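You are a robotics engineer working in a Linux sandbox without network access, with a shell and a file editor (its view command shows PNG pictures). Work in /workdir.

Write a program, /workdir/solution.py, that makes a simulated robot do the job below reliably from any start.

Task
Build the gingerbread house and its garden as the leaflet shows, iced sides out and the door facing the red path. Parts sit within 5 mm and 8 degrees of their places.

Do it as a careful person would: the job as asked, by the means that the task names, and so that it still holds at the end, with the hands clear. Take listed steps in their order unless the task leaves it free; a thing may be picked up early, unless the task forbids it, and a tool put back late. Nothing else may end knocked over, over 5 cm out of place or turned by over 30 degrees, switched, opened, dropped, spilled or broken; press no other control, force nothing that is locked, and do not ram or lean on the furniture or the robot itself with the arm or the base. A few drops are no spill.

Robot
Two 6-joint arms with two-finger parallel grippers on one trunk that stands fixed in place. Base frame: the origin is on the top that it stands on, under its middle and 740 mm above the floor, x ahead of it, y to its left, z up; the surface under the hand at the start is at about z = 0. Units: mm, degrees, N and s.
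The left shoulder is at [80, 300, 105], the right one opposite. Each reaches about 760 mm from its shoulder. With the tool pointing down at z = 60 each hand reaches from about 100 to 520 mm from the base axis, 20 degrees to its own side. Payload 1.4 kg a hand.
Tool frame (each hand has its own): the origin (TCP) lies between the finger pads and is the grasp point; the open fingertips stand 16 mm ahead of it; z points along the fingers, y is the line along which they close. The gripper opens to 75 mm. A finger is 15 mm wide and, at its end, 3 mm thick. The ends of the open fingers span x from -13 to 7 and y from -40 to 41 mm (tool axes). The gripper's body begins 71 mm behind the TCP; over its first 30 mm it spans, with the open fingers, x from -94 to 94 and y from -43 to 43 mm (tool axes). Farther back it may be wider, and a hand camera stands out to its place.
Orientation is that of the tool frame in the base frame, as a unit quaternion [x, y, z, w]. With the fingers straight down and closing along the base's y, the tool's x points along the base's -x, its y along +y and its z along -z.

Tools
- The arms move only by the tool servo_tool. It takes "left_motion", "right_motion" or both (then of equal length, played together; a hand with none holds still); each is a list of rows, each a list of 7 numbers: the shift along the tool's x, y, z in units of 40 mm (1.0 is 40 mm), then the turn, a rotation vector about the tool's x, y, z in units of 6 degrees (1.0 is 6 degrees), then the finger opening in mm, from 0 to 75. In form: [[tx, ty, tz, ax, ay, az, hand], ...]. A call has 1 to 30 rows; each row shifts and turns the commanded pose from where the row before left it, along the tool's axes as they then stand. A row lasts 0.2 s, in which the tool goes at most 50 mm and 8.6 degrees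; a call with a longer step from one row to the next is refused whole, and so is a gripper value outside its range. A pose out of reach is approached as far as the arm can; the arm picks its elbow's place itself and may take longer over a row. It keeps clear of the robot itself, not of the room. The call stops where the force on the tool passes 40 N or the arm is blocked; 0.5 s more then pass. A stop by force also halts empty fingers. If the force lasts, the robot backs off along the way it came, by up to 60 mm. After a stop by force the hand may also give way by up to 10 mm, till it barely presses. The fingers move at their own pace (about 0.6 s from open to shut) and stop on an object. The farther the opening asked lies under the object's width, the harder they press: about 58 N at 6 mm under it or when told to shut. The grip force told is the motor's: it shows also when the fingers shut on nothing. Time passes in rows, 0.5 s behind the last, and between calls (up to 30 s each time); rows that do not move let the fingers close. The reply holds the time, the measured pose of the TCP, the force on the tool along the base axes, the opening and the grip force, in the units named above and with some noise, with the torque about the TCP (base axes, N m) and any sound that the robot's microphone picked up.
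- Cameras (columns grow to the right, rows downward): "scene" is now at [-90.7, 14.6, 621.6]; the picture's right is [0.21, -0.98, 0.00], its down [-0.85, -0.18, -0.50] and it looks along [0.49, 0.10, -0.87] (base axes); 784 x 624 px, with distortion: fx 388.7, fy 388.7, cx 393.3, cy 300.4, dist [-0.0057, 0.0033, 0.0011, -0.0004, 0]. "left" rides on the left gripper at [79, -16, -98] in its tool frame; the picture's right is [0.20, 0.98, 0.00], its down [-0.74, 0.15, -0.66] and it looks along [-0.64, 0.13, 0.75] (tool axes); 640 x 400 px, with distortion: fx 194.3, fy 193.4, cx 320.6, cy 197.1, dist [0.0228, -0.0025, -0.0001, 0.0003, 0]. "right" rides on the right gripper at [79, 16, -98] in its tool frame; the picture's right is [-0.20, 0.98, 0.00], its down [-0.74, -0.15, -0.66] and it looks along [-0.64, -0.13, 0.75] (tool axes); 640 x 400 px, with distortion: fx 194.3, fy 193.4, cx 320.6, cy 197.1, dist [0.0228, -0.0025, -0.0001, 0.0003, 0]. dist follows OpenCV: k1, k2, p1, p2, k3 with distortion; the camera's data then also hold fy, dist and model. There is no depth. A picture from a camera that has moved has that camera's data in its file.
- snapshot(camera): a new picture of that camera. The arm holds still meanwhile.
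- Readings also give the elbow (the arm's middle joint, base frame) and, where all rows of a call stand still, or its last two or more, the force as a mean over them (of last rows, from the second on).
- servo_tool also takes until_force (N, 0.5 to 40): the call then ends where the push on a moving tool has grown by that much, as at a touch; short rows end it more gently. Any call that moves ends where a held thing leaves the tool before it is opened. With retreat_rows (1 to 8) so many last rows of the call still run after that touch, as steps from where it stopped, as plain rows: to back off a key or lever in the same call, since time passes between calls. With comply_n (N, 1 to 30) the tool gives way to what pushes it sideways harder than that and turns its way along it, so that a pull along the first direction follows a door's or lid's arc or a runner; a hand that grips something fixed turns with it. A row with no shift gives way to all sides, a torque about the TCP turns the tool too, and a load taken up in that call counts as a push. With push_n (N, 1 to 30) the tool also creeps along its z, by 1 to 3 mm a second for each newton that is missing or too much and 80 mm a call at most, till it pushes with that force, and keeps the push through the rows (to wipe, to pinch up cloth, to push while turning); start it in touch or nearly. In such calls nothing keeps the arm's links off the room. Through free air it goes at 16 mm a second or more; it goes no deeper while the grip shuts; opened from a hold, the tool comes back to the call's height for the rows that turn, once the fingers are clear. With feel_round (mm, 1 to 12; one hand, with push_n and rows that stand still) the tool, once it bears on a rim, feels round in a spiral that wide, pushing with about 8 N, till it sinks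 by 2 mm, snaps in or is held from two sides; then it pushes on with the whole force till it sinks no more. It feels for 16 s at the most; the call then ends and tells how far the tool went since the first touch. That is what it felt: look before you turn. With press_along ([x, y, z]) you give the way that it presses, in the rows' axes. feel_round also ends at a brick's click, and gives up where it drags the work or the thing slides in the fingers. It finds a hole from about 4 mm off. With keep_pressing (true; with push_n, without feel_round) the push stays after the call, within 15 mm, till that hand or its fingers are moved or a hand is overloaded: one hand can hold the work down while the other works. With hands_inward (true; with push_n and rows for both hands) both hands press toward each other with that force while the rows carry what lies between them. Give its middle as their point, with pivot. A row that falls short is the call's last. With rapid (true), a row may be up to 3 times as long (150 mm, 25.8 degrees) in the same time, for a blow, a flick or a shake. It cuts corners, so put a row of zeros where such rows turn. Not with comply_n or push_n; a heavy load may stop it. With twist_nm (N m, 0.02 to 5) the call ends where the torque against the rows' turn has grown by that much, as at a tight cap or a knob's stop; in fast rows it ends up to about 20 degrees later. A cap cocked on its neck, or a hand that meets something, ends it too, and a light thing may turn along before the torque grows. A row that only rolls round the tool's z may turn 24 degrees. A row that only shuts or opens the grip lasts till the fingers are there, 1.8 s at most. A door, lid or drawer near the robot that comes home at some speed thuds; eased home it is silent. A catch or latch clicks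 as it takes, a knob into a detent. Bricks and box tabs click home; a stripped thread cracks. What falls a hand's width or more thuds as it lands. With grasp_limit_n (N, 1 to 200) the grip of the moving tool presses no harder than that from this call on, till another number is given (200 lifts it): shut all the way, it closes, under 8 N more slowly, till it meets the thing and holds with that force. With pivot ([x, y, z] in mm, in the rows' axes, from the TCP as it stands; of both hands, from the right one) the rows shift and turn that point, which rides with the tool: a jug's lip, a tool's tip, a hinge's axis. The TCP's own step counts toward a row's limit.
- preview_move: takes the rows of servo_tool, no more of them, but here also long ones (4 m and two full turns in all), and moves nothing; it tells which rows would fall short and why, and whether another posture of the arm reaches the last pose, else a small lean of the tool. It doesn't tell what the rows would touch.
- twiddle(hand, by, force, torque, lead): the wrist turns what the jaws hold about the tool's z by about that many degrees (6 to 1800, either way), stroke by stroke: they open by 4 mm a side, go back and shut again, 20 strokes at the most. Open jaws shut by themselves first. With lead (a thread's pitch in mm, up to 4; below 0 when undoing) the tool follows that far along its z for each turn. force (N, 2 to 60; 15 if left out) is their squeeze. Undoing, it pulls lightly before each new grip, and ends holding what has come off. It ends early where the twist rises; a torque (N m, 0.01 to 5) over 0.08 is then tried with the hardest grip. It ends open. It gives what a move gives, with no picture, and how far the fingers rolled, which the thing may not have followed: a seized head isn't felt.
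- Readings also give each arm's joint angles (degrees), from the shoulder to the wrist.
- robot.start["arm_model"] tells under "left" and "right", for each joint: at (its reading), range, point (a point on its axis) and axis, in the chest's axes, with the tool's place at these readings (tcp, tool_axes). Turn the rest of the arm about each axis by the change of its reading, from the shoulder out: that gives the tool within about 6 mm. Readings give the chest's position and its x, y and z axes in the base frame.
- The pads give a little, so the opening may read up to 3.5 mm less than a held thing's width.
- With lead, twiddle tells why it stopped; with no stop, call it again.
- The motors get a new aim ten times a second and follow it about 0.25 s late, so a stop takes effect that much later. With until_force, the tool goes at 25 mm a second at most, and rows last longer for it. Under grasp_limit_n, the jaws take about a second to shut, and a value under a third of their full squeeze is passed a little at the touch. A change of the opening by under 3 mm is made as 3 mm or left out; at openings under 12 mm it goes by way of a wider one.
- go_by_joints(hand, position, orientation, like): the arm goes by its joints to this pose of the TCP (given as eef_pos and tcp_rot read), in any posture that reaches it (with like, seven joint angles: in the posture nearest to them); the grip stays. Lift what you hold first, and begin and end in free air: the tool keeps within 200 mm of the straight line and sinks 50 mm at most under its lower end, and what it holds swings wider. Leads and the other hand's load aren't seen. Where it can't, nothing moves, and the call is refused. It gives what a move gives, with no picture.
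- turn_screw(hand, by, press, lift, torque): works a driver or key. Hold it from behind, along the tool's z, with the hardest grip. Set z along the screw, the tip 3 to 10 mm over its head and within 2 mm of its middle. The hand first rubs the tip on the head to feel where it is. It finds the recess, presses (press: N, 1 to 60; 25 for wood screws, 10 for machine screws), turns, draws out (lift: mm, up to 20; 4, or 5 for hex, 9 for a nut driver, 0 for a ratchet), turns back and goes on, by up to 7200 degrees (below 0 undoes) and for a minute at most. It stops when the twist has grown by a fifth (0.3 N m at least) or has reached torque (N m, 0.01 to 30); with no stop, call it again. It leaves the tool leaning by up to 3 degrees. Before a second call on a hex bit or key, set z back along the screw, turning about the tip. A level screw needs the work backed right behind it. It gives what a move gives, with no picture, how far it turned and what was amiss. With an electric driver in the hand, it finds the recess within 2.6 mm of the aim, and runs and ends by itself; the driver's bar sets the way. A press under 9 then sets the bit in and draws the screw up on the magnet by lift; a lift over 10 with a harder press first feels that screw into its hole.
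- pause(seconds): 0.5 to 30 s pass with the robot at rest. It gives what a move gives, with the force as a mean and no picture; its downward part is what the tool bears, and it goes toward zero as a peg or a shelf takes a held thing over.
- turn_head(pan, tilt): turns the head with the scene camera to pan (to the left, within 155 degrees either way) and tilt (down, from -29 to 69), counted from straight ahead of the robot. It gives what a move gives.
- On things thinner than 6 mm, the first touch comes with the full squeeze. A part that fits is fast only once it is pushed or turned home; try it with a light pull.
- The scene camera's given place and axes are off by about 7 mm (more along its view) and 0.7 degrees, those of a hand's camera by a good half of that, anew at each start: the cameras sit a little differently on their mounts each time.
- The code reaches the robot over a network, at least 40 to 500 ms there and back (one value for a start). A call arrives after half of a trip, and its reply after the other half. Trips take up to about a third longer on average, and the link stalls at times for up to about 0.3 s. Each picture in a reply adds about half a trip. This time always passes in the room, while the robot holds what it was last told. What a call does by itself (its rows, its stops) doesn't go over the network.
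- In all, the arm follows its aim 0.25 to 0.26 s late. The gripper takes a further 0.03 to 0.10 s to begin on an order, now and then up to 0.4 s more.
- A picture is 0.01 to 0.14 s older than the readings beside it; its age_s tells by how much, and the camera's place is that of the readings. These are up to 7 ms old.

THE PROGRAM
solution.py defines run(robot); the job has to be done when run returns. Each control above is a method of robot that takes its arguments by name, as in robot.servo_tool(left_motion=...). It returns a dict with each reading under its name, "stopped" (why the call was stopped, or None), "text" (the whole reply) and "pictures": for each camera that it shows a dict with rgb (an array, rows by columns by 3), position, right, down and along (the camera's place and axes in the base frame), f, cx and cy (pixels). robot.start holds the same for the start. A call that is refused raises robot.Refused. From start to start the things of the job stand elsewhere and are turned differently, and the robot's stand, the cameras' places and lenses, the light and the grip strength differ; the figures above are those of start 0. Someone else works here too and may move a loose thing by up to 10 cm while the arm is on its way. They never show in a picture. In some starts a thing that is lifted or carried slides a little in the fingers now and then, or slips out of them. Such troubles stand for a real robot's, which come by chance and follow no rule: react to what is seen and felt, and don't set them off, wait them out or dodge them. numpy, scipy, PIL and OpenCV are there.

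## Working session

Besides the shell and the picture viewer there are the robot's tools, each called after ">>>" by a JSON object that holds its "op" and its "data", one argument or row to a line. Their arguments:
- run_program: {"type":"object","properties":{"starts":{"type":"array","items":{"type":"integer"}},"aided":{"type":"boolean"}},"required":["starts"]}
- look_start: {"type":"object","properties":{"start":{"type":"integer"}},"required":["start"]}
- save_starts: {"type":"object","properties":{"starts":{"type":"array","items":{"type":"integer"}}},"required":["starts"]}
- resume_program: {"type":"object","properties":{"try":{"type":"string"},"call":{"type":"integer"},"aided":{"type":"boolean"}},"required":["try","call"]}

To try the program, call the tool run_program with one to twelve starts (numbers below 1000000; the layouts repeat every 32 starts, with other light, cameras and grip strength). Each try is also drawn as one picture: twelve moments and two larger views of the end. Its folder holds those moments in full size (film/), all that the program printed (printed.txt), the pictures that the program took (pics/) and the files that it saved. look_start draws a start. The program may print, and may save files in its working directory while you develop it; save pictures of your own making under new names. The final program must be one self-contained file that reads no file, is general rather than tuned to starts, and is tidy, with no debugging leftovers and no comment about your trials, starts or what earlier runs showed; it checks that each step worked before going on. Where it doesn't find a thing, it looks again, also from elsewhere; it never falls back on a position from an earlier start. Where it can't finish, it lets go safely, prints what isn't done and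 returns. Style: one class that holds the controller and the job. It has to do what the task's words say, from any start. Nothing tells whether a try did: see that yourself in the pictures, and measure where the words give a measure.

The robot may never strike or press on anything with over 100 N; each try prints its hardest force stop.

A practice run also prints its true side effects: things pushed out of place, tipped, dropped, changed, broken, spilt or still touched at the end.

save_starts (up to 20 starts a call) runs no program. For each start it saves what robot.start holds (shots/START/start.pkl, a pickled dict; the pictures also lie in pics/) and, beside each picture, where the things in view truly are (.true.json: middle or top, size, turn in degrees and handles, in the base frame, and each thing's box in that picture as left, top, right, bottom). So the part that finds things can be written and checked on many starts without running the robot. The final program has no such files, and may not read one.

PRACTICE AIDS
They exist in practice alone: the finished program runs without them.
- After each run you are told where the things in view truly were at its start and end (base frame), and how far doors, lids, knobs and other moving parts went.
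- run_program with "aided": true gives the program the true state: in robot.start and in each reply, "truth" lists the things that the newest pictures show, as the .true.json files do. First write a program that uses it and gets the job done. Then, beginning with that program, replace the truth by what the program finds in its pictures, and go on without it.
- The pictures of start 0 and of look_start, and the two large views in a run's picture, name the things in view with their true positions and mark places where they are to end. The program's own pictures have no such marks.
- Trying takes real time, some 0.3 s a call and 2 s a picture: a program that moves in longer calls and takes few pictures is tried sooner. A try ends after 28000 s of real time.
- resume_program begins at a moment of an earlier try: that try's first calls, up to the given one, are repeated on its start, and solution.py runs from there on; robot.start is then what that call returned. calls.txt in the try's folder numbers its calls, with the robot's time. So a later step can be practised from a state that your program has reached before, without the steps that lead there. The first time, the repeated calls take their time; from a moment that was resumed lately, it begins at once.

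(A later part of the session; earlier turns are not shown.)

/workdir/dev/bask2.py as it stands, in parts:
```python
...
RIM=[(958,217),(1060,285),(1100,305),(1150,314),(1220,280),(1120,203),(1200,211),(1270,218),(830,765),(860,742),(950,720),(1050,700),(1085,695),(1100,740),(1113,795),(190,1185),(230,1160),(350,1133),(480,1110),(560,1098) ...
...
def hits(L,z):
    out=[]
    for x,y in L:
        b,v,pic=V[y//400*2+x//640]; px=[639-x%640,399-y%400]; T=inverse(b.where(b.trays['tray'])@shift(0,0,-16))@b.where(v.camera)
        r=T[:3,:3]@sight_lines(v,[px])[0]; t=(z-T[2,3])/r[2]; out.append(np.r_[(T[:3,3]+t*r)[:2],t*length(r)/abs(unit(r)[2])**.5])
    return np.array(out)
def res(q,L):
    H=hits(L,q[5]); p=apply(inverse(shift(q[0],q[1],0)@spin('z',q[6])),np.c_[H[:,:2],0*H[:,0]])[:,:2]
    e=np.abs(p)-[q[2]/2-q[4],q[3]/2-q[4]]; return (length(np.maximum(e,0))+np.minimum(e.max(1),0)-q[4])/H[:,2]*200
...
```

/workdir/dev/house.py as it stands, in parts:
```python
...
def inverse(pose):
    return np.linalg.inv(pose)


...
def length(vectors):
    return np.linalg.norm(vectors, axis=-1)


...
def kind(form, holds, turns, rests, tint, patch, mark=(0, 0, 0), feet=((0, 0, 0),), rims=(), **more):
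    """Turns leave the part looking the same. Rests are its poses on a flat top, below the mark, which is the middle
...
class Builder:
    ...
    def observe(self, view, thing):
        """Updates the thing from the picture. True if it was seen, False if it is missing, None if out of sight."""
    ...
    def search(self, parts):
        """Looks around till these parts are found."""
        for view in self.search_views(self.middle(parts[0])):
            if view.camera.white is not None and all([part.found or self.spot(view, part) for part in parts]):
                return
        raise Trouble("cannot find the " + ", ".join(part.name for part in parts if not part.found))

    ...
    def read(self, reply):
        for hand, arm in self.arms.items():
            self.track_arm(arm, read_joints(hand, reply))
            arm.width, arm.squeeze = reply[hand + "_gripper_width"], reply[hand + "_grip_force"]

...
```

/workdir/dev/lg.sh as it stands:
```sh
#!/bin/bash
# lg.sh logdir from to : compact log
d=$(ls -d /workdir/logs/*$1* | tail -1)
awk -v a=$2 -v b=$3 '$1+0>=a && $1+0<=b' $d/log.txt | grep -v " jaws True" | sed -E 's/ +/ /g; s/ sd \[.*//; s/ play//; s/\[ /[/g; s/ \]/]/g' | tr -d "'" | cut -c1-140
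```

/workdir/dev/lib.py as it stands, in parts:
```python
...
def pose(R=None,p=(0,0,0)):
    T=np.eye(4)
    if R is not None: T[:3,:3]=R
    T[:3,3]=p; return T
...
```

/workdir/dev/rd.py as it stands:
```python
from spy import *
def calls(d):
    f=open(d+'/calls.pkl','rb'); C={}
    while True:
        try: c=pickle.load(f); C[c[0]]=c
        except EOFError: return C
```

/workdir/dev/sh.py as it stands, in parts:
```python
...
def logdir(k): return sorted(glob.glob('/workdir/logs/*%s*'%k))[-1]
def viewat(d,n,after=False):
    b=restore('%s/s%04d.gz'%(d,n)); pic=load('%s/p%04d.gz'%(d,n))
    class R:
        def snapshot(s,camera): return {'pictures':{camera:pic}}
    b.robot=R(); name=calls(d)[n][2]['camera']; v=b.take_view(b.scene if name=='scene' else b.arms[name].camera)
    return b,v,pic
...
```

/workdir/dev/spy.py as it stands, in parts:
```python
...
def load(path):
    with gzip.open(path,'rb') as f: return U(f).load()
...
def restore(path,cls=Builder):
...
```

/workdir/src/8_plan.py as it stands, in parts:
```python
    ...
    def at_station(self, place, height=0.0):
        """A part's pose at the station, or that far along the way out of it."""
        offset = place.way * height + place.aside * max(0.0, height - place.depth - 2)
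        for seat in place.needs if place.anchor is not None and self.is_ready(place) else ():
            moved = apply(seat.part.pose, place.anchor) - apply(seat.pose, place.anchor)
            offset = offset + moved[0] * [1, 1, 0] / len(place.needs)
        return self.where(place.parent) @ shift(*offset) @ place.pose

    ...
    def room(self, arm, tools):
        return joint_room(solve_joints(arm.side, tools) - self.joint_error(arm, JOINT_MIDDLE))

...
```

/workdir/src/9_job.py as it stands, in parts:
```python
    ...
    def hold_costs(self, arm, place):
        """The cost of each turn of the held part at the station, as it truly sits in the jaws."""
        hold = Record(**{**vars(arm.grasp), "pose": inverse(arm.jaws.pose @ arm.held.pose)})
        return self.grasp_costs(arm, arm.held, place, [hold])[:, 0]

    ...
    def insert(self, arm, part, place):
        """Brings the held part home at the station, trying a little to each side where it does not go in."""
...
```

```bash
cd /workdir/dev; ./lg.sh 10372 471 523 | grep -v "board True" | cut -c1-125;  ./lg.sh 10372 546 563 | cut -c1-125
```

```text
 471 see right red lollipop True [n100 q0.93 e52 b0,-2,-0, n103 q0.94 e55 b0,-1,-0] d [0.2 0.1 -1.1 -0.2 0. -0.1]
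471 t918 plan red lollipop left cost 9.1 spare 16 1.0s
 473 travel park right 24 at [233.2 -546.4 248.3] lag [4.1 3.6 -0.9] F [-1.5 2. -4.6] w 40.0 f0 
 476 settle travel left 38 at [110.5 -134.3 48.8] lag [0.7 1.4 -3.9] F [-1. 1.4 -1.3] w 40.3 f0 
 477 see left red lollipop True [n93 q0.93 e48 b1,-2,-1, n92 q0.94 e48 b1,-1,-1] d [-0.1 -0.3 -1.7 0.1 -0.2 0.5]
 478 settle glide left 13 at [109. -136.1 21.1] lag [-0. 0.1 1.5] F [0.9 -0.7 0.5] w 40.3 f0 
 479 see left red lollipop True [n96 q0.92 e48 b1,-2,-1, n97 q0.93 e50 b1,-1,-1] d [-0.7 -0. 0.6 0.1 0.1 0.1]
 480 settle glide left 9 at [108.5 -135.5 21.7] lag [-0.8 0.6 2.1] F [0.8 -0.4 0.8] w 40.3 f0 
 481 grip pick left 1 at [108.6 -135.9 21.8] lag [-0.7 0.2 2.1] F [0.2 -2.1 0.7] w 20.9 f13 
 482 settle glide left 13 at [109.7 -134.6 38.] lag [0.3 1.5 -1.6] F [0.3 -1.3 -0.4] w 20.9 f13 
 483 see left red lollipop True [n85 q0.83 e35 b1,-1,1,-1, n85 q0.89 e40 b1,-1,1,-1] d [0.3 -0.1 0.7 -0.6 1.3 -0.9]
 486 settle travel left 41 at [340.8 263.9 93.8] lag [-1.7 -1.4 -1.9] F [-0.4 -0.2 -0.3] w 20.9 f13 
 487 see left red lollipop True [n85 q0.63 e19 b0,-1,0,1, n84 q0.63 e19 b-0,-1,1,-0] d [0. 0. 0. 0. -0.2 2.3]
 488 settle glide left 11 at [343.7 265.1 79.3] lag [-0.2 -0.8 -1.2] F [0.8 2.2 -1.5] w 20.9 f13 
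 490 travel reaches right 23 at [351.3 150.3 174.5] lag [1.3 -4.4 1.9] F [-5.7 -7.3 -3.9] w 40.0 f0 
 491 see left red lollipop True [n83 q0.62 e18 b-1,-1,1,1, n84 q0.66 e21 b-1,-0,1,-0] d [-0. 0.2 0. -1.5 -0.7 0.2]
 492 see right red lollipop True [n52 q0.54 e4 b-1,-1,-1,0, n51 q0.60 e9 b-0,-0,-0,-0] d [-0.8 1.1 -4. -3.3 -4.6 -2.]
 493 settle glide left 13 at [342.9 264. 82.8] lag [-2.3 0. -2.4] F [-0.1 -0.3 -0.9] w 20.9 f13 
 494 see left red lollipop True [n92 q0.57 e12 b-1,-1,0,0, n88 q0.48 e6 b-1,-1,1,0] d [0.6 -2.2 3.7 -1. 1.4 -0.8]
 495 see right red lollipop True [n46 q0.58 e7 b-0,-1,-0,0, n46 q0.87 e21 b-0,-1,0,0] d [-0.5 1.8 -1.7 5.1 4.8 -1.5]
 496 settle glide left 13 at [345. 265.1 83.4] lag [0.4 0.4 1.] F [-0.6 -0.6 0.] w 20.9 f13 
 497 see left red lollipop True [n86 q0.59 e14 b0,-1,0,-0, n86 q0.68 e23 b-1,-0,0,1] d [0.2 1.5 1.8 -4.7 -0.7 4.]
 498 see right red lollipop True [n53 q0.52 e3 b-2,-1,-1,0, n53 q0.49 e5 b-0,-0,0,-0] d [-0.1 -2.4 -0.7 -1.8 -1.1 -2.2]
 499 settle glide left 12 at [344.6 265.6 81.7] lag [0.4 0.2 -0.] F [-1. -1.2 -2.] w 20.9 f13 
 499 height [16.] of 11 [1.9 0.5 16. -0.2 0.1 -0.]
 500 press_home insert left 5 at [344.7 265.3 76.9] lag [1.4 0.1 5.8] F [-3.2 -1.9 1.2] w 20.9 f13 
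 501 settle glide left 10 at [345.2 263.4 76.6] lag [2.4 -1.7 6.4] F [-0.2 0.9 2.] w 20.9 f13 
 502 see left red lollipop True [n89 q0.63 e20 b-1,-1,1,0, n87 q0.61 e18 b0,-1,1,-0] d [0. 0.2 0.2 0.7 -1.3 -1.1]
 503 see right red lollipop True [n48 q0.55 e7 b-1,-0,-0,-0, n42 q0.59 e8 b-0,-0,0,-0] d [-0.4 0.1 -0.2 -1.2 -0.5 -0.9]
 503 height [11.4] of 11 [2.2 -1.6 11.4 -1.4 -2.4 -1.9]
 504 settle glide left 10 at [346.6 263.4 76.8] lag [4. -1.3 7.3] F [-1.5 -1.2 2.5] w 20.9 f13 
 506 settle press_home left 44 at [345.4 264.5 75.7] lag [2.8 -0.1 6.2] F [-1.9 -0.3 2.1] w 20.9 f14 
 506 height [10.2] of 11 [2.9 -0.2 10.2 -0.4 -1. -0.1]
 507 settle glide left 12 at [343.9 264.9 83.5] lag [1.4 0.2 1.9] F [0.1 0.4 -0.1] w 20.9 f13 
 508 see left red lollipop True [n91 q0.62 e20 b-1,-0,0,0, n89 q0.65 e21 b-1,-1,0,0] d [0. 0.3 0.3 -0.1 -0.1 0.7]
 509 see right red lollipop False [n46 q0.46 e0 b-1,-1,-1,-0, n47 q0.49 e2 b-1,-1,-0,1] d [-0. 0. 0. 0. -0. 0.]
 510 settle glide left 9 at [344.7 265. 82.7] lag [0.3 0.1 1.4] F [-0.9 -0.5 -0.7] w 20.9 f13 
 511 see left red lollipop True [n91 q0.61 e18 b-0,-0,1,1, n89 q0.63 e20 b-1,0,1,-0] d [0. 0.1 0. -0.1 -0. -0.5]
 512 see right red lollipop False [n47 q0.52 e3 b-1,-1,-1,-0, n49 q0.33 e-3 b0,0,0,-0] d [0. -0. 0. 0. -0. -0.]
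 513 settle glide left 9 at [343.3 264.8 81.7] lag [-1.1 -0.1 0.3] F [-2. -1.1 -1.1] w 20.9 f13 
 514 see left red lollipop True [n92 q0.62 e20 b-0,-0,0,1, n86 q0.64 e20 b-0,-0,0,0] d [-0. 0. 0.1 -0.1 -0.1 -0.2]
 515 see right red lollipop True [n48 q0.50 e2 b-0,-1,-0,-0, n41 q0.81 e15 b-0,-0,-0,1] d [-0.4 1.2 -4.1 10.1 8.1 -2.7]
 516 settle glide left 16 at [344.3 264.5 82.7] lag [0.7 -0.2 -0.7] F [-0.4 1.2 -0.9] w 20.9 f13 
 517 see left red lollipop True [n92 q0.61 e15 b-1,0,0,0, n86 q0.69 e23 b-1,-1,0,1] d [0.2 -0.5 4.5 -1.5 -2.3 5.]
 518 see right red lollipop True [n51 q0.38 e-2 b-0,-0,0,0, n44 q0.78 e16 b-0,-1,0,-0] d [-0.2 0.3 -3.7 5.4 4.2 -3.1]
518 t1014 TURNED
 519 dismiss insert right 23 at [238.5 -550.4 251.4] lag [9.9 0. 2.4] F [3.4 -2.3 2.6] w 40.0 f0 
 520 settle glide left 13 at [342.8 265. 96.] lag [0.6 0.7 0.2] F [-1. -0.8 -0.5] w 20.9 f12 
 523 settle travel left 40 at [111.1 -133.9 39.4] lag [1.3 1.4 -1.8] F [0.9 -1.3 0.] w 20.9 f13 
 546 see right red lollipop True [n101 q0.91 e51 b-0,-2,-0, n101 q0.91 e51 b0,-1,-0] d [0.3 0.8 0.4 -0.1 -0.2 -1.7]
546 t1078 plan red lollipop left cost 9.5 spare 16 0.9s
 548 travel park right 28 at [233.2 -547.9 247.8] lag [4.5 2.8 -1.2] F [-1.5 3. -4.1] w 40.0 f0 
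 551 settle travel left 38 at [113.5 -136.2 51.5] lag [2.4 0.6 -1.] F [0.3 0.2 -0.2] w 39.8 f0 
 552 see left red lollipop True [n96 q0.91 e47 b1,-2,-1, n92 q0.92 e47 b1,-1,-0] d [0. -0.5 -2. 0. -0.2 0.1]
 553 settle glide left 13 at [111.7 -137.9 23.8] lag [1.5 -0.8 4.3] F [0.4 -0.2 -0.1] w 39.8 f0 
 554 see left red lollipop True [n96 q0.92 e48 b1,-2,-1, n96 q0.94 e51 b1,-1,-1] d [-0.7 -0.1 0.2 0.2 0. -0.8]
 555 settle glide left 9 at [111.6 -137. 22.5] lag [1.1 -0.1 2.9] F [0.6 0.4 -0.1] w 39.8 f0 
 556 grip pick left 1 at [111.9 -136.9 22.5] lag [1.4 0.1 2.9] F [-0.5 2.7 -0.4] w 20.9 f14 
 557 settle glide left 14 at [112.1 -136.3 41.3] lag [1.7 0.4 1.9] F [0.2 0.4 -0.7] w 20.9 f13 
 558 see left red lollipop True [n85 q0.81 e32 b1,-1,1,-1, n83 q0.87 e38 b1,-1,1,-1] d [0. -0.4 2. -0.1 -3. 7.3]
 560 settle travel left 10 at [109.4 -136.9 41.9] lag [-0.6 0.7 -0.3] F [2.5 -2.6 0.6] w 20.9 f13 
 561 see left red lollipop True [n89 q0.88 e41 b1,-1,1,-1, n86 q0.88 e41 b1,-0,1,-1] d [1.4 0.1 0.2 -0.2 1.6 -1.7]
 562 settle glide left 10 at [109.3 -137.9 27.8] lag [-0.3 0.5 -0.6] F [-0.5 1.5 0.3] w 20.9 f13 
 563 see left red lollipop True [n90 q0.86 e40 b2,-1,2,-0, n89 q0.85 e39 b1,-1,1,-0] d [0.8 0. 0.2 -0.2 1. -0.]
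```

```bash
cd /workdir/dev; python sh.py 10372 487 492 495 498 511 515 s=3 crop=235,100,405,240 cols=3; cat > /tmp/q.py <<'EOF'
import sys; sys.path.insert(0,'/workdir/dev')
from sh import *
d=logdir('10372')
for n in (483,558):
    b,v,pic=viewat(d,n); arm=b.arms['left']; part=arm.held; seat=b.seats[5]
    print(tw(arm.grasp.pose), arm.grasp.unfit, tw(inverse(inverse(arm.grasp.pose))@arm.jaws.pose@part.pose)); print(b.hold_costs(arm,seat)); b.observe(v,part); print(tw(arm.grasp.pose@arm.jaws.pose@part.pose)); print(b.hold_costs(arm,seat))
    hold=inverse(arm.jaws.pose@part.pose); tools=b.at_station(seat)@part.kind.turns@hold; print(b.room(arm,tools)); print(tools[:,2,1]*10,tools[:,2,2]*10)
EOF
python /tmp/q.py
```

```text
[  7.   -0.    2.9 155.9  -0.  -90. ] 0 [-2.2  0.2  0.3  0.3  0.1  0.4]
[inf inf inf inf inf inf inf 3.7 4.  7.8 inf inf inf inf inf inf inf inf inf inf inf inf inf inf]
[-1.9  0.1  1.  -0.4  1.4 -0.5]
[inf inf inf inf inf inf inf 2.9 3.2 6.2 inf inf inf inf inf inf inf inf inf inf inf inf inf inf]
[-56.2 -50.6 -44.4 -37.2 -28.2 -16.    1.5  26.2  16.3   4.6  -2.8  -6.2  -5.8  -1.7   6.5  18.9  15.4  -7.8 -24.  -35.3 -43.9 -50.8 -56.8 -62.4]
[-0.1 -0.1 -0.1 -0.1 -0.1 -0.1 -0.1 -0.1 -0.1 -0.1 -0.1 -0.1 -0.1 -0.1 -0.1 -0.1 -0.1 -0.1 -0.1 -0.1 -0.1 -0.1 -0.1 -0.1] [-5.2 -5.2 -5.2 -5.2 -5.2 -5.2 -5.2 -5.2 -5.2 -5.2 -5.2 -5.2 -5.2 -5.2 -5.2 -5.2 -5.2 -5.2 -5.2 -5.2 -5.2 -5.2 -5.2 -5.2]
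[  7.   -0.    2.9 155.9  -0.  -90. ] 0 [-2.6  0.2 -1.6  0.1  0.  -0. ]
[inf inf inf inf inf inf inf 3.3 3.5 6.8 inf inf inf inf inf inf inf inf inf inf inf inf inf inf]
[-2.6 -0.2  0.4 -0.  -3.   7.3]
[inf inf inf inf inf inf inf inf inf inf inf inf inf inf inf inf inf inf inf inf inf inf inf inf]
[-59.8 -55.1 -50.2 -44.5 -37.7 -28.6 -15.4   5.2  22.9   7.4  -3.3  -9.2 -10.8  -8.5  -1.9   9.7  24.4  -2.2 -21.4 -33.8 -42.5 -49.1 -54.6 -59.5]
[0.  0.  0.1 0.1 0.  0.  0.  0.  0.  0.  0.  0.  0.  0.  0.  0.  0.  0.  0.  0.  0.  0.  0.  0. ] [-4.6 -4.6 -4.6 -4.5 -4.5 -4.5 -4.5 -4.5 -4.5 -4.5 -4.5 -4.5 -4.5 -4.5 -4.5 -4.5 -4.6 -4.6 -4.6 -4.6 -4.6 -4.6 -4.6 -4.6]
```

View /tmp/v.png

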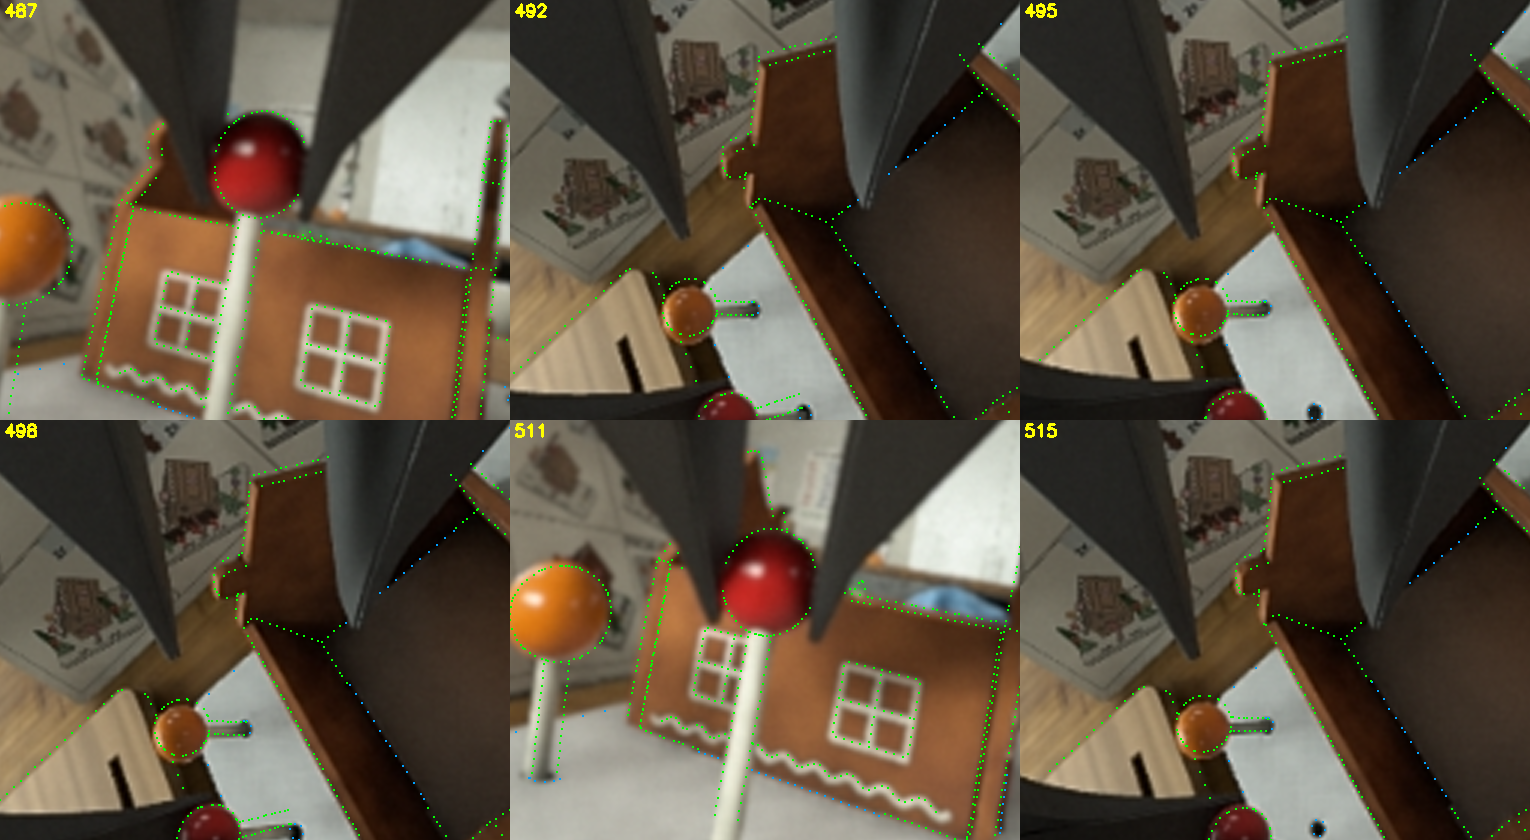

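```bash
cd /workdir/dev; cat > lol.py <<'EOF'
# lollipop seatings: grasp, presses, outcome, true tilts
from sh import *
import re
def truth(C,n,name,step=-1):
    for k in range(n,n+step*12,step):
        t=(C[k][3].get('truth') or []) if k in C else []; t=t['things'] if isinstance(t,dict) else t
        for x in t:
            if x['name']==name: return k,x
    return None,dict(tilt=-1)
for k in sys.argv[1:]:
    d=logdir(k); C=calls(d); L=open(d+'/log.txt').read().split('\n'); idx=[i for i,l in enumerate(L) if ' MOVE ' in l or ' CHECK' in l]
    for a,e in zip(idx,idx[1:]+[len(L)]):
        if 'lollipop' not in L[a]: continue
        seg=L[a:e]; name=re.search(r'MOVE (\w+ lollipop)',L[a])[1]; n0=int(L[a].split()[0])
        g=[i for i,l in enumerate(seg) if 'grip pick' in l]
        if not g: print(k,n0,name[:3],'no pick'); continue
        sn=[int(l.split()[0]) for l in seg[g[0]:] if ' see ' in l]
        if not sn: continue
        b=restore('%s/s%04d.gz'%(d,sn[0])); arm=[x for x in b.arms.values() if x.held]
        if not arm: continue
        arm=arm[0]; P=arm.grasp.pose; ax=P[2,:3]
        presses=sum('press_home insert' in l for l in seg); put=[l for l in seg if ' PUT ' in l]; to=put[0].split('>')[1].split()[0] if put else '-'
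        if to=='table' and not presses and not any('TURNED' in l for l in seg): print(k,n0,name[:3],arm.name[0],'relay'); continue
        rel=[int(l.split()[0]) for l in seg if 'grip release' in l]
        tl=[truth(C,rel[0]-1,name)[1]['tilt']]+[truth(C,r,name)[1]['tilt'] for r in rel]+[truth(C,rel[-1]+1,name,1)[1]['tilt']] if rel else []
        print(k,n0,name[:3],arm.name[0],'up in tool x%.2f y%.2f z%.2f'%tuple(ax),'d%.0f'%length(P[:3,3]),'presses',presses,'spirals',sum('settle press_home' in l for l in seg),'TURNED'*sum('TURNED' in l for l in seg),'>',to,tl,'calls',int(seg[-1].split()[0] if seg[-1] else 0)-n0)
EOF
python lol.py 10389 10336 10381 10364 10356 10320 10372 10348 10312 10328 | grep -v relay
```

```text
10389 311 ora l up in tool x-0.87 y0.00 z-0.50 d8 presses 1 spirals 0  > orange [2, 2, 7, 7] calls 47
10389 423 red l up in tool x-0.87 y0.00 z-0.50 d8 presses 1 spirals 0  > red [4, 7, 7, 7] calls 56
10389 480 ora l up in tool x-0.64 y0.00 z-0.77 d8 presses 2 spirals 1 TURNED > orange [-1, -1, -1, -1] calls 62
10389 543 red l up in tool x-0.34 y0.00 z-0.94 d8 presses 3 spirals 1 TURNED > red [1, 0, 0, 0] calls 81
10336 268 ora l up in tool x-0.87 y0.00 z-0.50 d8 presses 1 spirals 1  > orange [-1, -1, -1, -1] calls 51
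10336 320 red r up in tool x0.49 y0.64 z-0.59 d11 presses 0 spirals 0 TURNED > table [80, 81, 81, 81] calls 49
10336 370 red l up in tool x-0.87 y0.00 z-0.50 d8 presses 1 spirals 0  > red [1, 1, 0, 0] calls 54
10336 425 ora r up in tool x-0.34 y0.00 z-0.94 d8 presses 1 spirals 0  > orange [-1, -1, -1, 7] calls 42
10336 468 ora r up in tool x-0.50 y0.00 z-0.87 d8 presses 1 spirals 0  > orange [1, 3, 2, 2] calls 35
10381 320 ora l up in tool x-0.87 y0.00 z-0.50 d11 presses 1 spirals 0  > orange [-1, -1, -1, -1] calls 51
10381 404 red r up in tool x-0.87 y0.00 z-0.50 d8 presses 2 spirals 1 TURNED > table [80, 81, 81, 81] calls 77
10381 482 red r up in tool x-0.87 y0.00 z-0.50 d8 presses 1 spirals 0  > red [1, 1, 0, 0] calls 55
10381 538 ora l up in tool x-0.34 y0.00 z-0.94 d8 presses 1 spirals 0  > orange [-1, -1, -1, -1] calls 50
10381 589 ora l up in tool x-0.34 y0.00 z-0.94 d8 presses 1 spirals 0  > orange [-1, -1, -1, -1] calls 39
10364 278 ora l up in tool x-0.87 y0.00 z-0.50 d11 presses 0 spirals 0 TURNED > table [-1, -1, -1, -1] calls 40
10364 319 ora l up in tool x-0.87 y0.00 z-0.50 d8 presses 1 spirals 0  > orange [-1, -1, -1, -1] calls 46
10364 402 red r up in tool x-0.77 y0.00 z-0.64 d8 presses 1 spirals 0  > red [1, 8, 8, 8] calls 60
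10364 463 red l up in tool x-0.34 y0.00 z-0.94 d8 presses 2 spirals 1 TURNED > red [0, 0, 0, 0] calls 75
10356 312 ora l up in tool x-0.87 y0.00 z-0.50 d8 presses 1 spirals 0  > orange [0, 0, 0, 0] calls 49
10356 405 red l up in tool x-0.87 y0.00 z-0.50 d8 presses 1 spirals 0  > red [0, 0, 0, 0] calls 57
10320 315 ora l up in tool x-0.77 y0.00 z-0.64 d8 presses 1 spirals 0  > orange [0, 0, 0, 0] calls 48
10320 406 red l up in tool x-0.81 y-0.34 z-0.47 d11 presses 1 spirals 0  > red [1, 0, 0, 0] calls 62
10372 352 ora l up in tool x-0.81 y-0.34 z-0.47 d11 presses 2 spirals 2  > orange [-1, -1, -1, -1] calls 69
10372 462 red l up in tool x-0.87 y0.00 z-0.50 d8 presses 1 spirals 1 TURNED > table [80, 81, 81, 81] calls 71
10372 694 red l up in tool x-0.87 y0.00 z-0.50 d8 presses 1 spirals 1 TURNED > table [81, 81, 81, 81] calls 69
10372 764 red l up in tool x-0.87 y0.00 z-0.50 d8 presses 1 spirals 1 TURNED > table [80, 81, 81, 81] calls 67
10372 912 red l up in tool x-0.87 y0.00 z-0.50 d8 presses 1 spirals 0  > red [2, 1, 1, 0] calls 59
10372 972 ora l up in tool x-0.34 y0.00 z-0.94 d8 presses 1 spirals 0  > orange [-1, -1, -1, -1] calls 44
10372 1017 ora l up in tool x-0.34 y0.00 z-0.94 d8 presses 1 spirals 0  > orange [-1, -1, -1, -1] calls 48
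10348 337 ora no pick
10348 354 ora no pick
10348 398 ora l up in tool x-0.77 y0.00 z-0.64 d8 presses 1 spirals 0  > orange [-1, -1, -1, -1] calls 46
10348 445 red r up in tool x-0.81 y0.34 z-0.47 d11 presses 2 spirals 2  > red [1, 3, 1, 0] calls 76
10312 309 ora l up in tool x-0.77 y0.00 z-0.64 d8 presses 1 spirals 1  > orange [-1, -1, -1, -1] calls 48
10312 394 red l up in tool x-0.87 y0.00 z-0.50 d8 presses 2 spirals 0 TURNEDTURNED > red [1, 7, 7, 7] calls 93
10312 488 red r up in tool x-0.34 y0.00 z-0.94 d8 presses 1 spirals 0  > red [1, 4, 7, 7] calls 45
10312 534 red r up in tool x-0.34 y0.00 z-0.94 d8 presses 1 spirals 0  > red [2, 1, 0, 0] calls 38
10328 288 ora r up in tool x-0.66 y0.64 z-0.38 d11 presses 3 spirals 3 TURNED > table [-1, -1, -1, 81] calls 89
10328 378 ora l up in tool x-0.77 y0.00 z-0.64 d8 presses 1 spirals 0  > orange [-1, -1, -1, -1] calls 50
10328 466 red l up in tool x-0.87 y0.00 z-0.50 d8 presses 1 spirals 0  > red [1, 1, 1, 1] calls 57
```

```bash
cd /workdir/dev; cat > lol2.py <<'EOF'
from sh import *
import re
def truth(C,n,name,step=-1,most=12):
    for k in range(n,n+step*most,step):
        t=(C[k][3].get('truth') or []) if k in C else []; t=t['things'] if isinstance(t,dict) else t
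        for x in t:
            if x['name']==name: return x['tilt']
    return -1
for k in sys.argv[1:]:
    d=logdir(k); C=calls(d); L=open(d+'/log.txt').read().split('\n')
    for i,l in enumerate(L):
        m=re.match(r'\s+(\d+) release (\w+ lollipop) \w+ lollipop err (.*)',l)
        if not m: continue
        n=int(m[1]); seg=L[i:i+14]; g=[x for x in seg if 'grip release' in x]; hand=g[0].split()[4]
        prev=[x for x in L[i-8:i] if ' play ' in x and hand in x][-1]
        f=lambda x,key: np.array(re.search(key+r' \[(.*?)\]',x)[1].split(),float)
        r=C[int(g[0].split()[0])][3]; R=Rotation.from_quat(r[hand+'_tcp_rot']).as_matrix()
        p0=np.array(C[int(prev.split()[0])][3][hand+'_eef_pos']); mv=[(np.array(C[int(x.split()[0])][3][hand+'_eef_pos'])-p0)@R for x in g]
        put=[x for x in L[i:i+40] if ' PUT ' in x][0]; e=np.array(re.search(r'\[(.*)\]',put)[1].split(),float); e0=np.array(m[3].strip('[]').split(),float)
        print(k,n,m[2][:3],hand[0],'tilt%.0f'%np.degrees(np.arccos(-R[2,2])),'lag',f(prev,'lag')@R,'mv',mv[0],'w',[C[int(x.split()[0])][3][hand+'_gripper_width'] for x in g][0],'pre %.1f off %.1f h %.1f'%(length(e0[3:5]),length(e0[:2]),e0[2]),'post %.0f'%length(e[3:5]),'true',truth(C,n,m[2],-1,3),truth(C,n+3,m[2],1,6))
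EOF
python lol2.py 10389 10336 10381 10364 10356 10320 10372 10348 10312 10328 | sed -E 's/ +/ /g; s/\[ /[/g'
```

```text
Traceback (most recent call last):
  File "/workdir/dev/lol2.py", line 15, in <module>
    prev=[x for x in L[i-8:i] if ' play ' in x and hand in x][-1]
         ~~~~~~~~~~~~~~~~~~~~~~~~~~~~~~~~~~~~~~~~~~~~~~~~~~~~^^^^
IndexError: list index out of range
```

```bash
cd /workdir/dev; sed -i 's/L\[i-8:i\]/L[i-30:i]/' lol2.py; python lol2.py 10389 10336 10381 10364 10356 10320 10372 10348 10312 10328 | sed -E 's/ +/ /g; s/\[ /[/g'
```

```text
10389 354 ora l tilt60 lag [-0.6 0.2 -0.2] mv [-0.1 0.1 -0. ] w 29.0 pre 0.7 off 0.6 h -0.5 post 5 true 2 7
10389 469 red l tilt59 lag [-1.5 0.4 0.9] mv [-0.1 -0.5 0.1] w 28.8 pre 1.2 off 1.9 h 0.4 post 6 true 4 7
10389 532 ora l tilt51 lag [-0.5 -0. -1. ] mv [-0.2 -0.1 0.4] w 29.2 pre 0.7 off 2.4 h -0.3 post 0 true -1 -1
10389 614 red l tilt28 lag [0.2 -1.3 -0.9] mv [0.3 0.4 -0.1] w 28.8 pre 0.6 off 1.7 h -0.4 post 1 true 1 0
10336 315 ora l tilt59 lag [-2. 0.7 -0.9] mv [0.1 -0.1 0. ] w 29.1 pre 0.3 off 1.8 h 0.9 post 7 true -1 -1
10336 409 red l tilt57 lag [-1.4 0.2 -0.6] mv [0.1 -0. -0. ] w 28.8 pre 0.6 off 0.4 h 0.6 post 1 true 1 0
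10336 454 ora r tilt21 lag [-1.4 -0.1 -1.7] mv [-0.1 0.3 0.1] w 29.1 pre 0.3 off 0.6 h 1.0 post 7 true -1 -1
10336 493 ora r tilt30 lag [0.3 0.1 -0.6] mv [-0.2 -0.2 -0.1] w 29.1 pre 0.7 off 0.4 h -0.3 post 3 true 1 2
10381 367 ora l tilt59 lag [-0.4 -0. -0.5] mv [-0. 0.1 0. ] w 28.8 pre 0.3 off 0.2 h -0.4 post 3 true -1 -1
10381 524 red r tilt59 lag [-0.8 0.2 0. ] mv [0.1 0.4 -0.4] w 29.2 pre 0.1 off 0.5 h -0.3 post 2 true 1 0
10381 572 ora l tilt23 lag [1.3 -1.7 -0.7] mv [-0.1 0.4 0.2] w 29.2 pre 0.8 off 2.3 h -0.8 post 8 true -1 -1
10381 615 ora l tilt22 lag [0. -1.7 -0.6] mv [-0.8 0.3 0.1] w 29.4 pre 0.6 off 1.2 h -0.7 post 2 true -1 -1
10364 361 ora l tilt60 lag [-1.8 0.4 0.7] mv [0.1 0.1 -0. ] w 29.1 pre 0.4 off 1.2 h 0.1 post 1 true -1 -1
10364 444 red r tilt52 lag [-5.1 -0. -2.9] mv [-0.2 0.6 -0.1] w 28.9 pre 0.7 off 1.5 h 4.5 post 5 true 1 8
10364 522 red l tilt31 lag [-1.4 0.5 -0.7] mv [0. 0.2 -0. ] w 29.0 pre 0.2 off 1.5 h 0.2 post 1 true 0 0
10356 357 ora l tilt63 lag [-0.9 1. -0.5] mv [-0.1 0.1 -0.1] w 29.1 pre 0.2 off 1.1 h -0.1 post 2 true 0 0
10356 449 red l tilt62 lag [-1. 0.9 -0.4] mv [0.1 -0.1 -0.1] w 29.1 pre 0.5 off 0.3 h 0.6 post 3 true 0 0
10320 359 ora l tilt52 lag [-1.9 0.5 -0.1] mv [-0. 0.1 -0.1] w 28.6 pre 0.2 off 1.4 h 0.7 post 0 true 0 0
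10320 452 red l tilt64 lag [-0.7 -0.1 -0. ] mv [-0.1 -0.1 0.1] w 29.2 pre 0.8 off 0.5 h -0.3 post 2 true 1 0
10372 417 ora l tilt64 lag [-1. 0.8 0.3] mv [-0.5 0.1 0.1] w 29.3 pre 1.1 off 1.3 h -0.6 post 6 true -1 -1
10372 961 red l tilt61 lag [-1.7 0.5 -0.7] mv [0. 0.2 -0.3] w 28.6 pre 0.8 off 2.6 h 1.1 post 2 true 2 0
10372 1003 ora l tilt24 lag [-0.4 -0.9 -1.2] mv [-0.1 0.5 0.1] w 29.0 pre 0.4 off 1.4 h -0.3 post 3 true -1 -1
10372 1049 ora l tilt23 lag [-1.1 -0.3 -0.1] mv [0.1 0. 0.1] w 28.6 pre 0.2 off 1.4 h -0.6 post 7 true -1 -1
10348 440 ora l tilt50 lag [-1.1 0.8 -0.9] mv [-0.1 0.1 -0. ] w 29.2 pre 0.1 off 0.9 h 0.8 post 3 true -1 -1
10348 508 red r tilt67 lag [-4.3 1.4 -1.6] mv [0.6 0.1 -0.1] w 29.2 pre 0.8 off 0.1 h 3.9 post 3 true 1 0
10312 353 ora l tilt53 lag [-0.2 -0.2 -0.4] mv [0.1 0.1 0.1] w 29.4 pre 0.2 off 0.4 h -0.4 post 3 true -1 -1
10312 475 red l tilt53 lag [-1.3 -0.9 -0.2] mv [-0.2 0. -0.1] w 28.9 pre 0.4 off 1.4 h -0.3 post 5 true 1 7
10312 520 red r tilt13 lag [-2.5 0.6 0.3] mv [-0.1 -0.2 -0.1] w 29.2 pre 1.1 off 2.4 h -0.5 post 7 true 1 7
10312 562 red r tilt12 lag [-1.9 0.1 0.7] mv [1.7 -0.2 -0.6] w 29.2 pre 0.6 off 2.3 h -0.8 post 1 true 2 0
10328 424 ora l tilt54 lag [-0.4 0.4 -0.5] mv [-0.4 0.1 0.1] w 29.4 pre 0.0 off 0.4 h -0.3 post 0 true -1 -1
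10328 511 red l tilt67 lag [-1. -0.8 -0.6] mv [-0.4 0.4 0.2] w 28.6 pre 0.1 off 0.4 h 0.2 post 4 true 1 1
```

```bash
cd /workdir/dev; cat >> bask2.py <<'EOF'
print(hits([(362,641),(440,610),(520,580),(330,595)],0)[:,:2])
for z in (35,45,55): print(z,hits([(358,612),(536,535),(420,513),(322,556),(1158,1132),(1279,1160)],z)[:,:2].round().tolist())
for z in (70,85,100): print(z,hits([(470,182),(1065,182),(175,600),(950,737),(385,1148)],z)[:,:2].round().tolist())
for z in (50,55,60):
    r=least_squares(lambda p:res(np.r_[p[:5],z,p[5]],RIM),[40,-400,275,250,30,0.],loss='soft_l1'); print(z,r.x,r.fun.std())
EOF
python bask2.py | tail -14; python - <<'EOF'
import sys; sys.path.insert(0,'/workdir/dev')
from spy import *
L=pickle.load(open('/workdir/dev/layouts.pkl','rb'))
for s in sorted(L):
    T=L[s]; tr=inverse(T[2][1]); print(s,' '.join('%s%s%s'%(n[:3],(tr@W)[:2,3].round().astype(int).tolist(),'' if f else '?') for n,W,f in T[-5:]).replace(', ',','))
EOF
```

```text
[  41.9 -402.9  271.2  240.9   33.4    0.    -0.4] 1.4506001439708038
[[-150.9 -314.5]
 [-251.9 -310.4]
 [-348.8 -304.4]
 [-146.1 -434.8]]
35 [[-159.0, -327.0], [-385.0, -327.0], [-383.0, -525.0], [-167.0, -523.0], [-139.0, -443.0], [-170.0, -477.0]]
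45 [[-156.0, -316.0], [-368.0, -316.0], [-366.0, -501.0], [-164.0, -499.0], [-141.0, -437.0], [-170.0, -469.0]]
55 [[-154.0, -305.0], [-350.0, -304.0], [-349.0, -477.0], [-161.0, -475.0], [-143.0, -431.0], [-170.0, -462.0]]
70 [[139.0, -468.0], [233.0, -609.0], [119.0, -521.0], [-34.0, -277.0], [-5.0, -280.0]]
85 [[89.0, -402.0], [153.0, -517.0], [89.0, -475.0], [-43.0, -273.0], [-13.0, -276.0]]
100 [[39.0, -336.0], [74.0, -426.0], [59.0, -429.0], [-53.0, -269.0], [-20.0, -271.0]]
50 [  46.7 -398.1  283.2  245.3   13.7    0.1] 4.108980009693624
55 [  41.5 -394.2  274.3  239.8   16.6   -0. ] 3.2293882082762946
60 [  35.2 -389.5  270.4  234.2   27.2   -0.4] 2.690749107647391
0 roo[-121,407] roo[-78,764] red[-179,-24] ora[-20,-183] yel[-199,206]
1 roo[-123,762] roo[-98,458] red[72,-164] ora[-17,-144] yel[199,-107]
2 roo[-181,526] roo[-103,754] red[160,-184] ora[-334,430]? yel[-161,270]
3 roo[45,223] roo[-121,672] red[227,5] ora[-220,14] yel[-61,302]
4 roo[-96,691] roo[-348,441]? red[-348,441]? ora[-261,322] yel[-348,441]?
5 roo[-137,632] roo[52,344] red[-335,541]? ora[-219,-20] yel[-335,541]?
6 roo[-88,350] roo[-352,189]? red[69,-174] ora[-192,145] yel[58,224]
7 roo[-52,284] roo[-111,792] red[-253,139] ora[111,-208] yel[172,52]
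8 roo[-14,362] roo[-174,667] red[-1,-161] ora[-250,11] yel[-106,127]
9 roo[-117,317] roo[-158,630] red[-175,2] ora[274,8] yel[187,-99]
10 roo[-115,288] roo[-139,737] red[254,-19] ora[-11,-226] yel[173,-76]
11 roo[-103,411] roo[-138,698] red[92,-148] ora[285,20] yel[4,173]
12 roo[-92,263] roo[-125,714] red[204,-5] ora[-79,-226] yel[-40,-159]
13 roo[-174,445] roo[-138,743] red[78,-224] ora[-351,428]? yel[-38,189]
14 roo[-116,617] roo[-77,303] red[196,-86] ora[-341,434]? yel[132,355]
15 roo[-195,528] roo[-88,748] red[-353,434]? ora[293,18] yel[72,-158]
```

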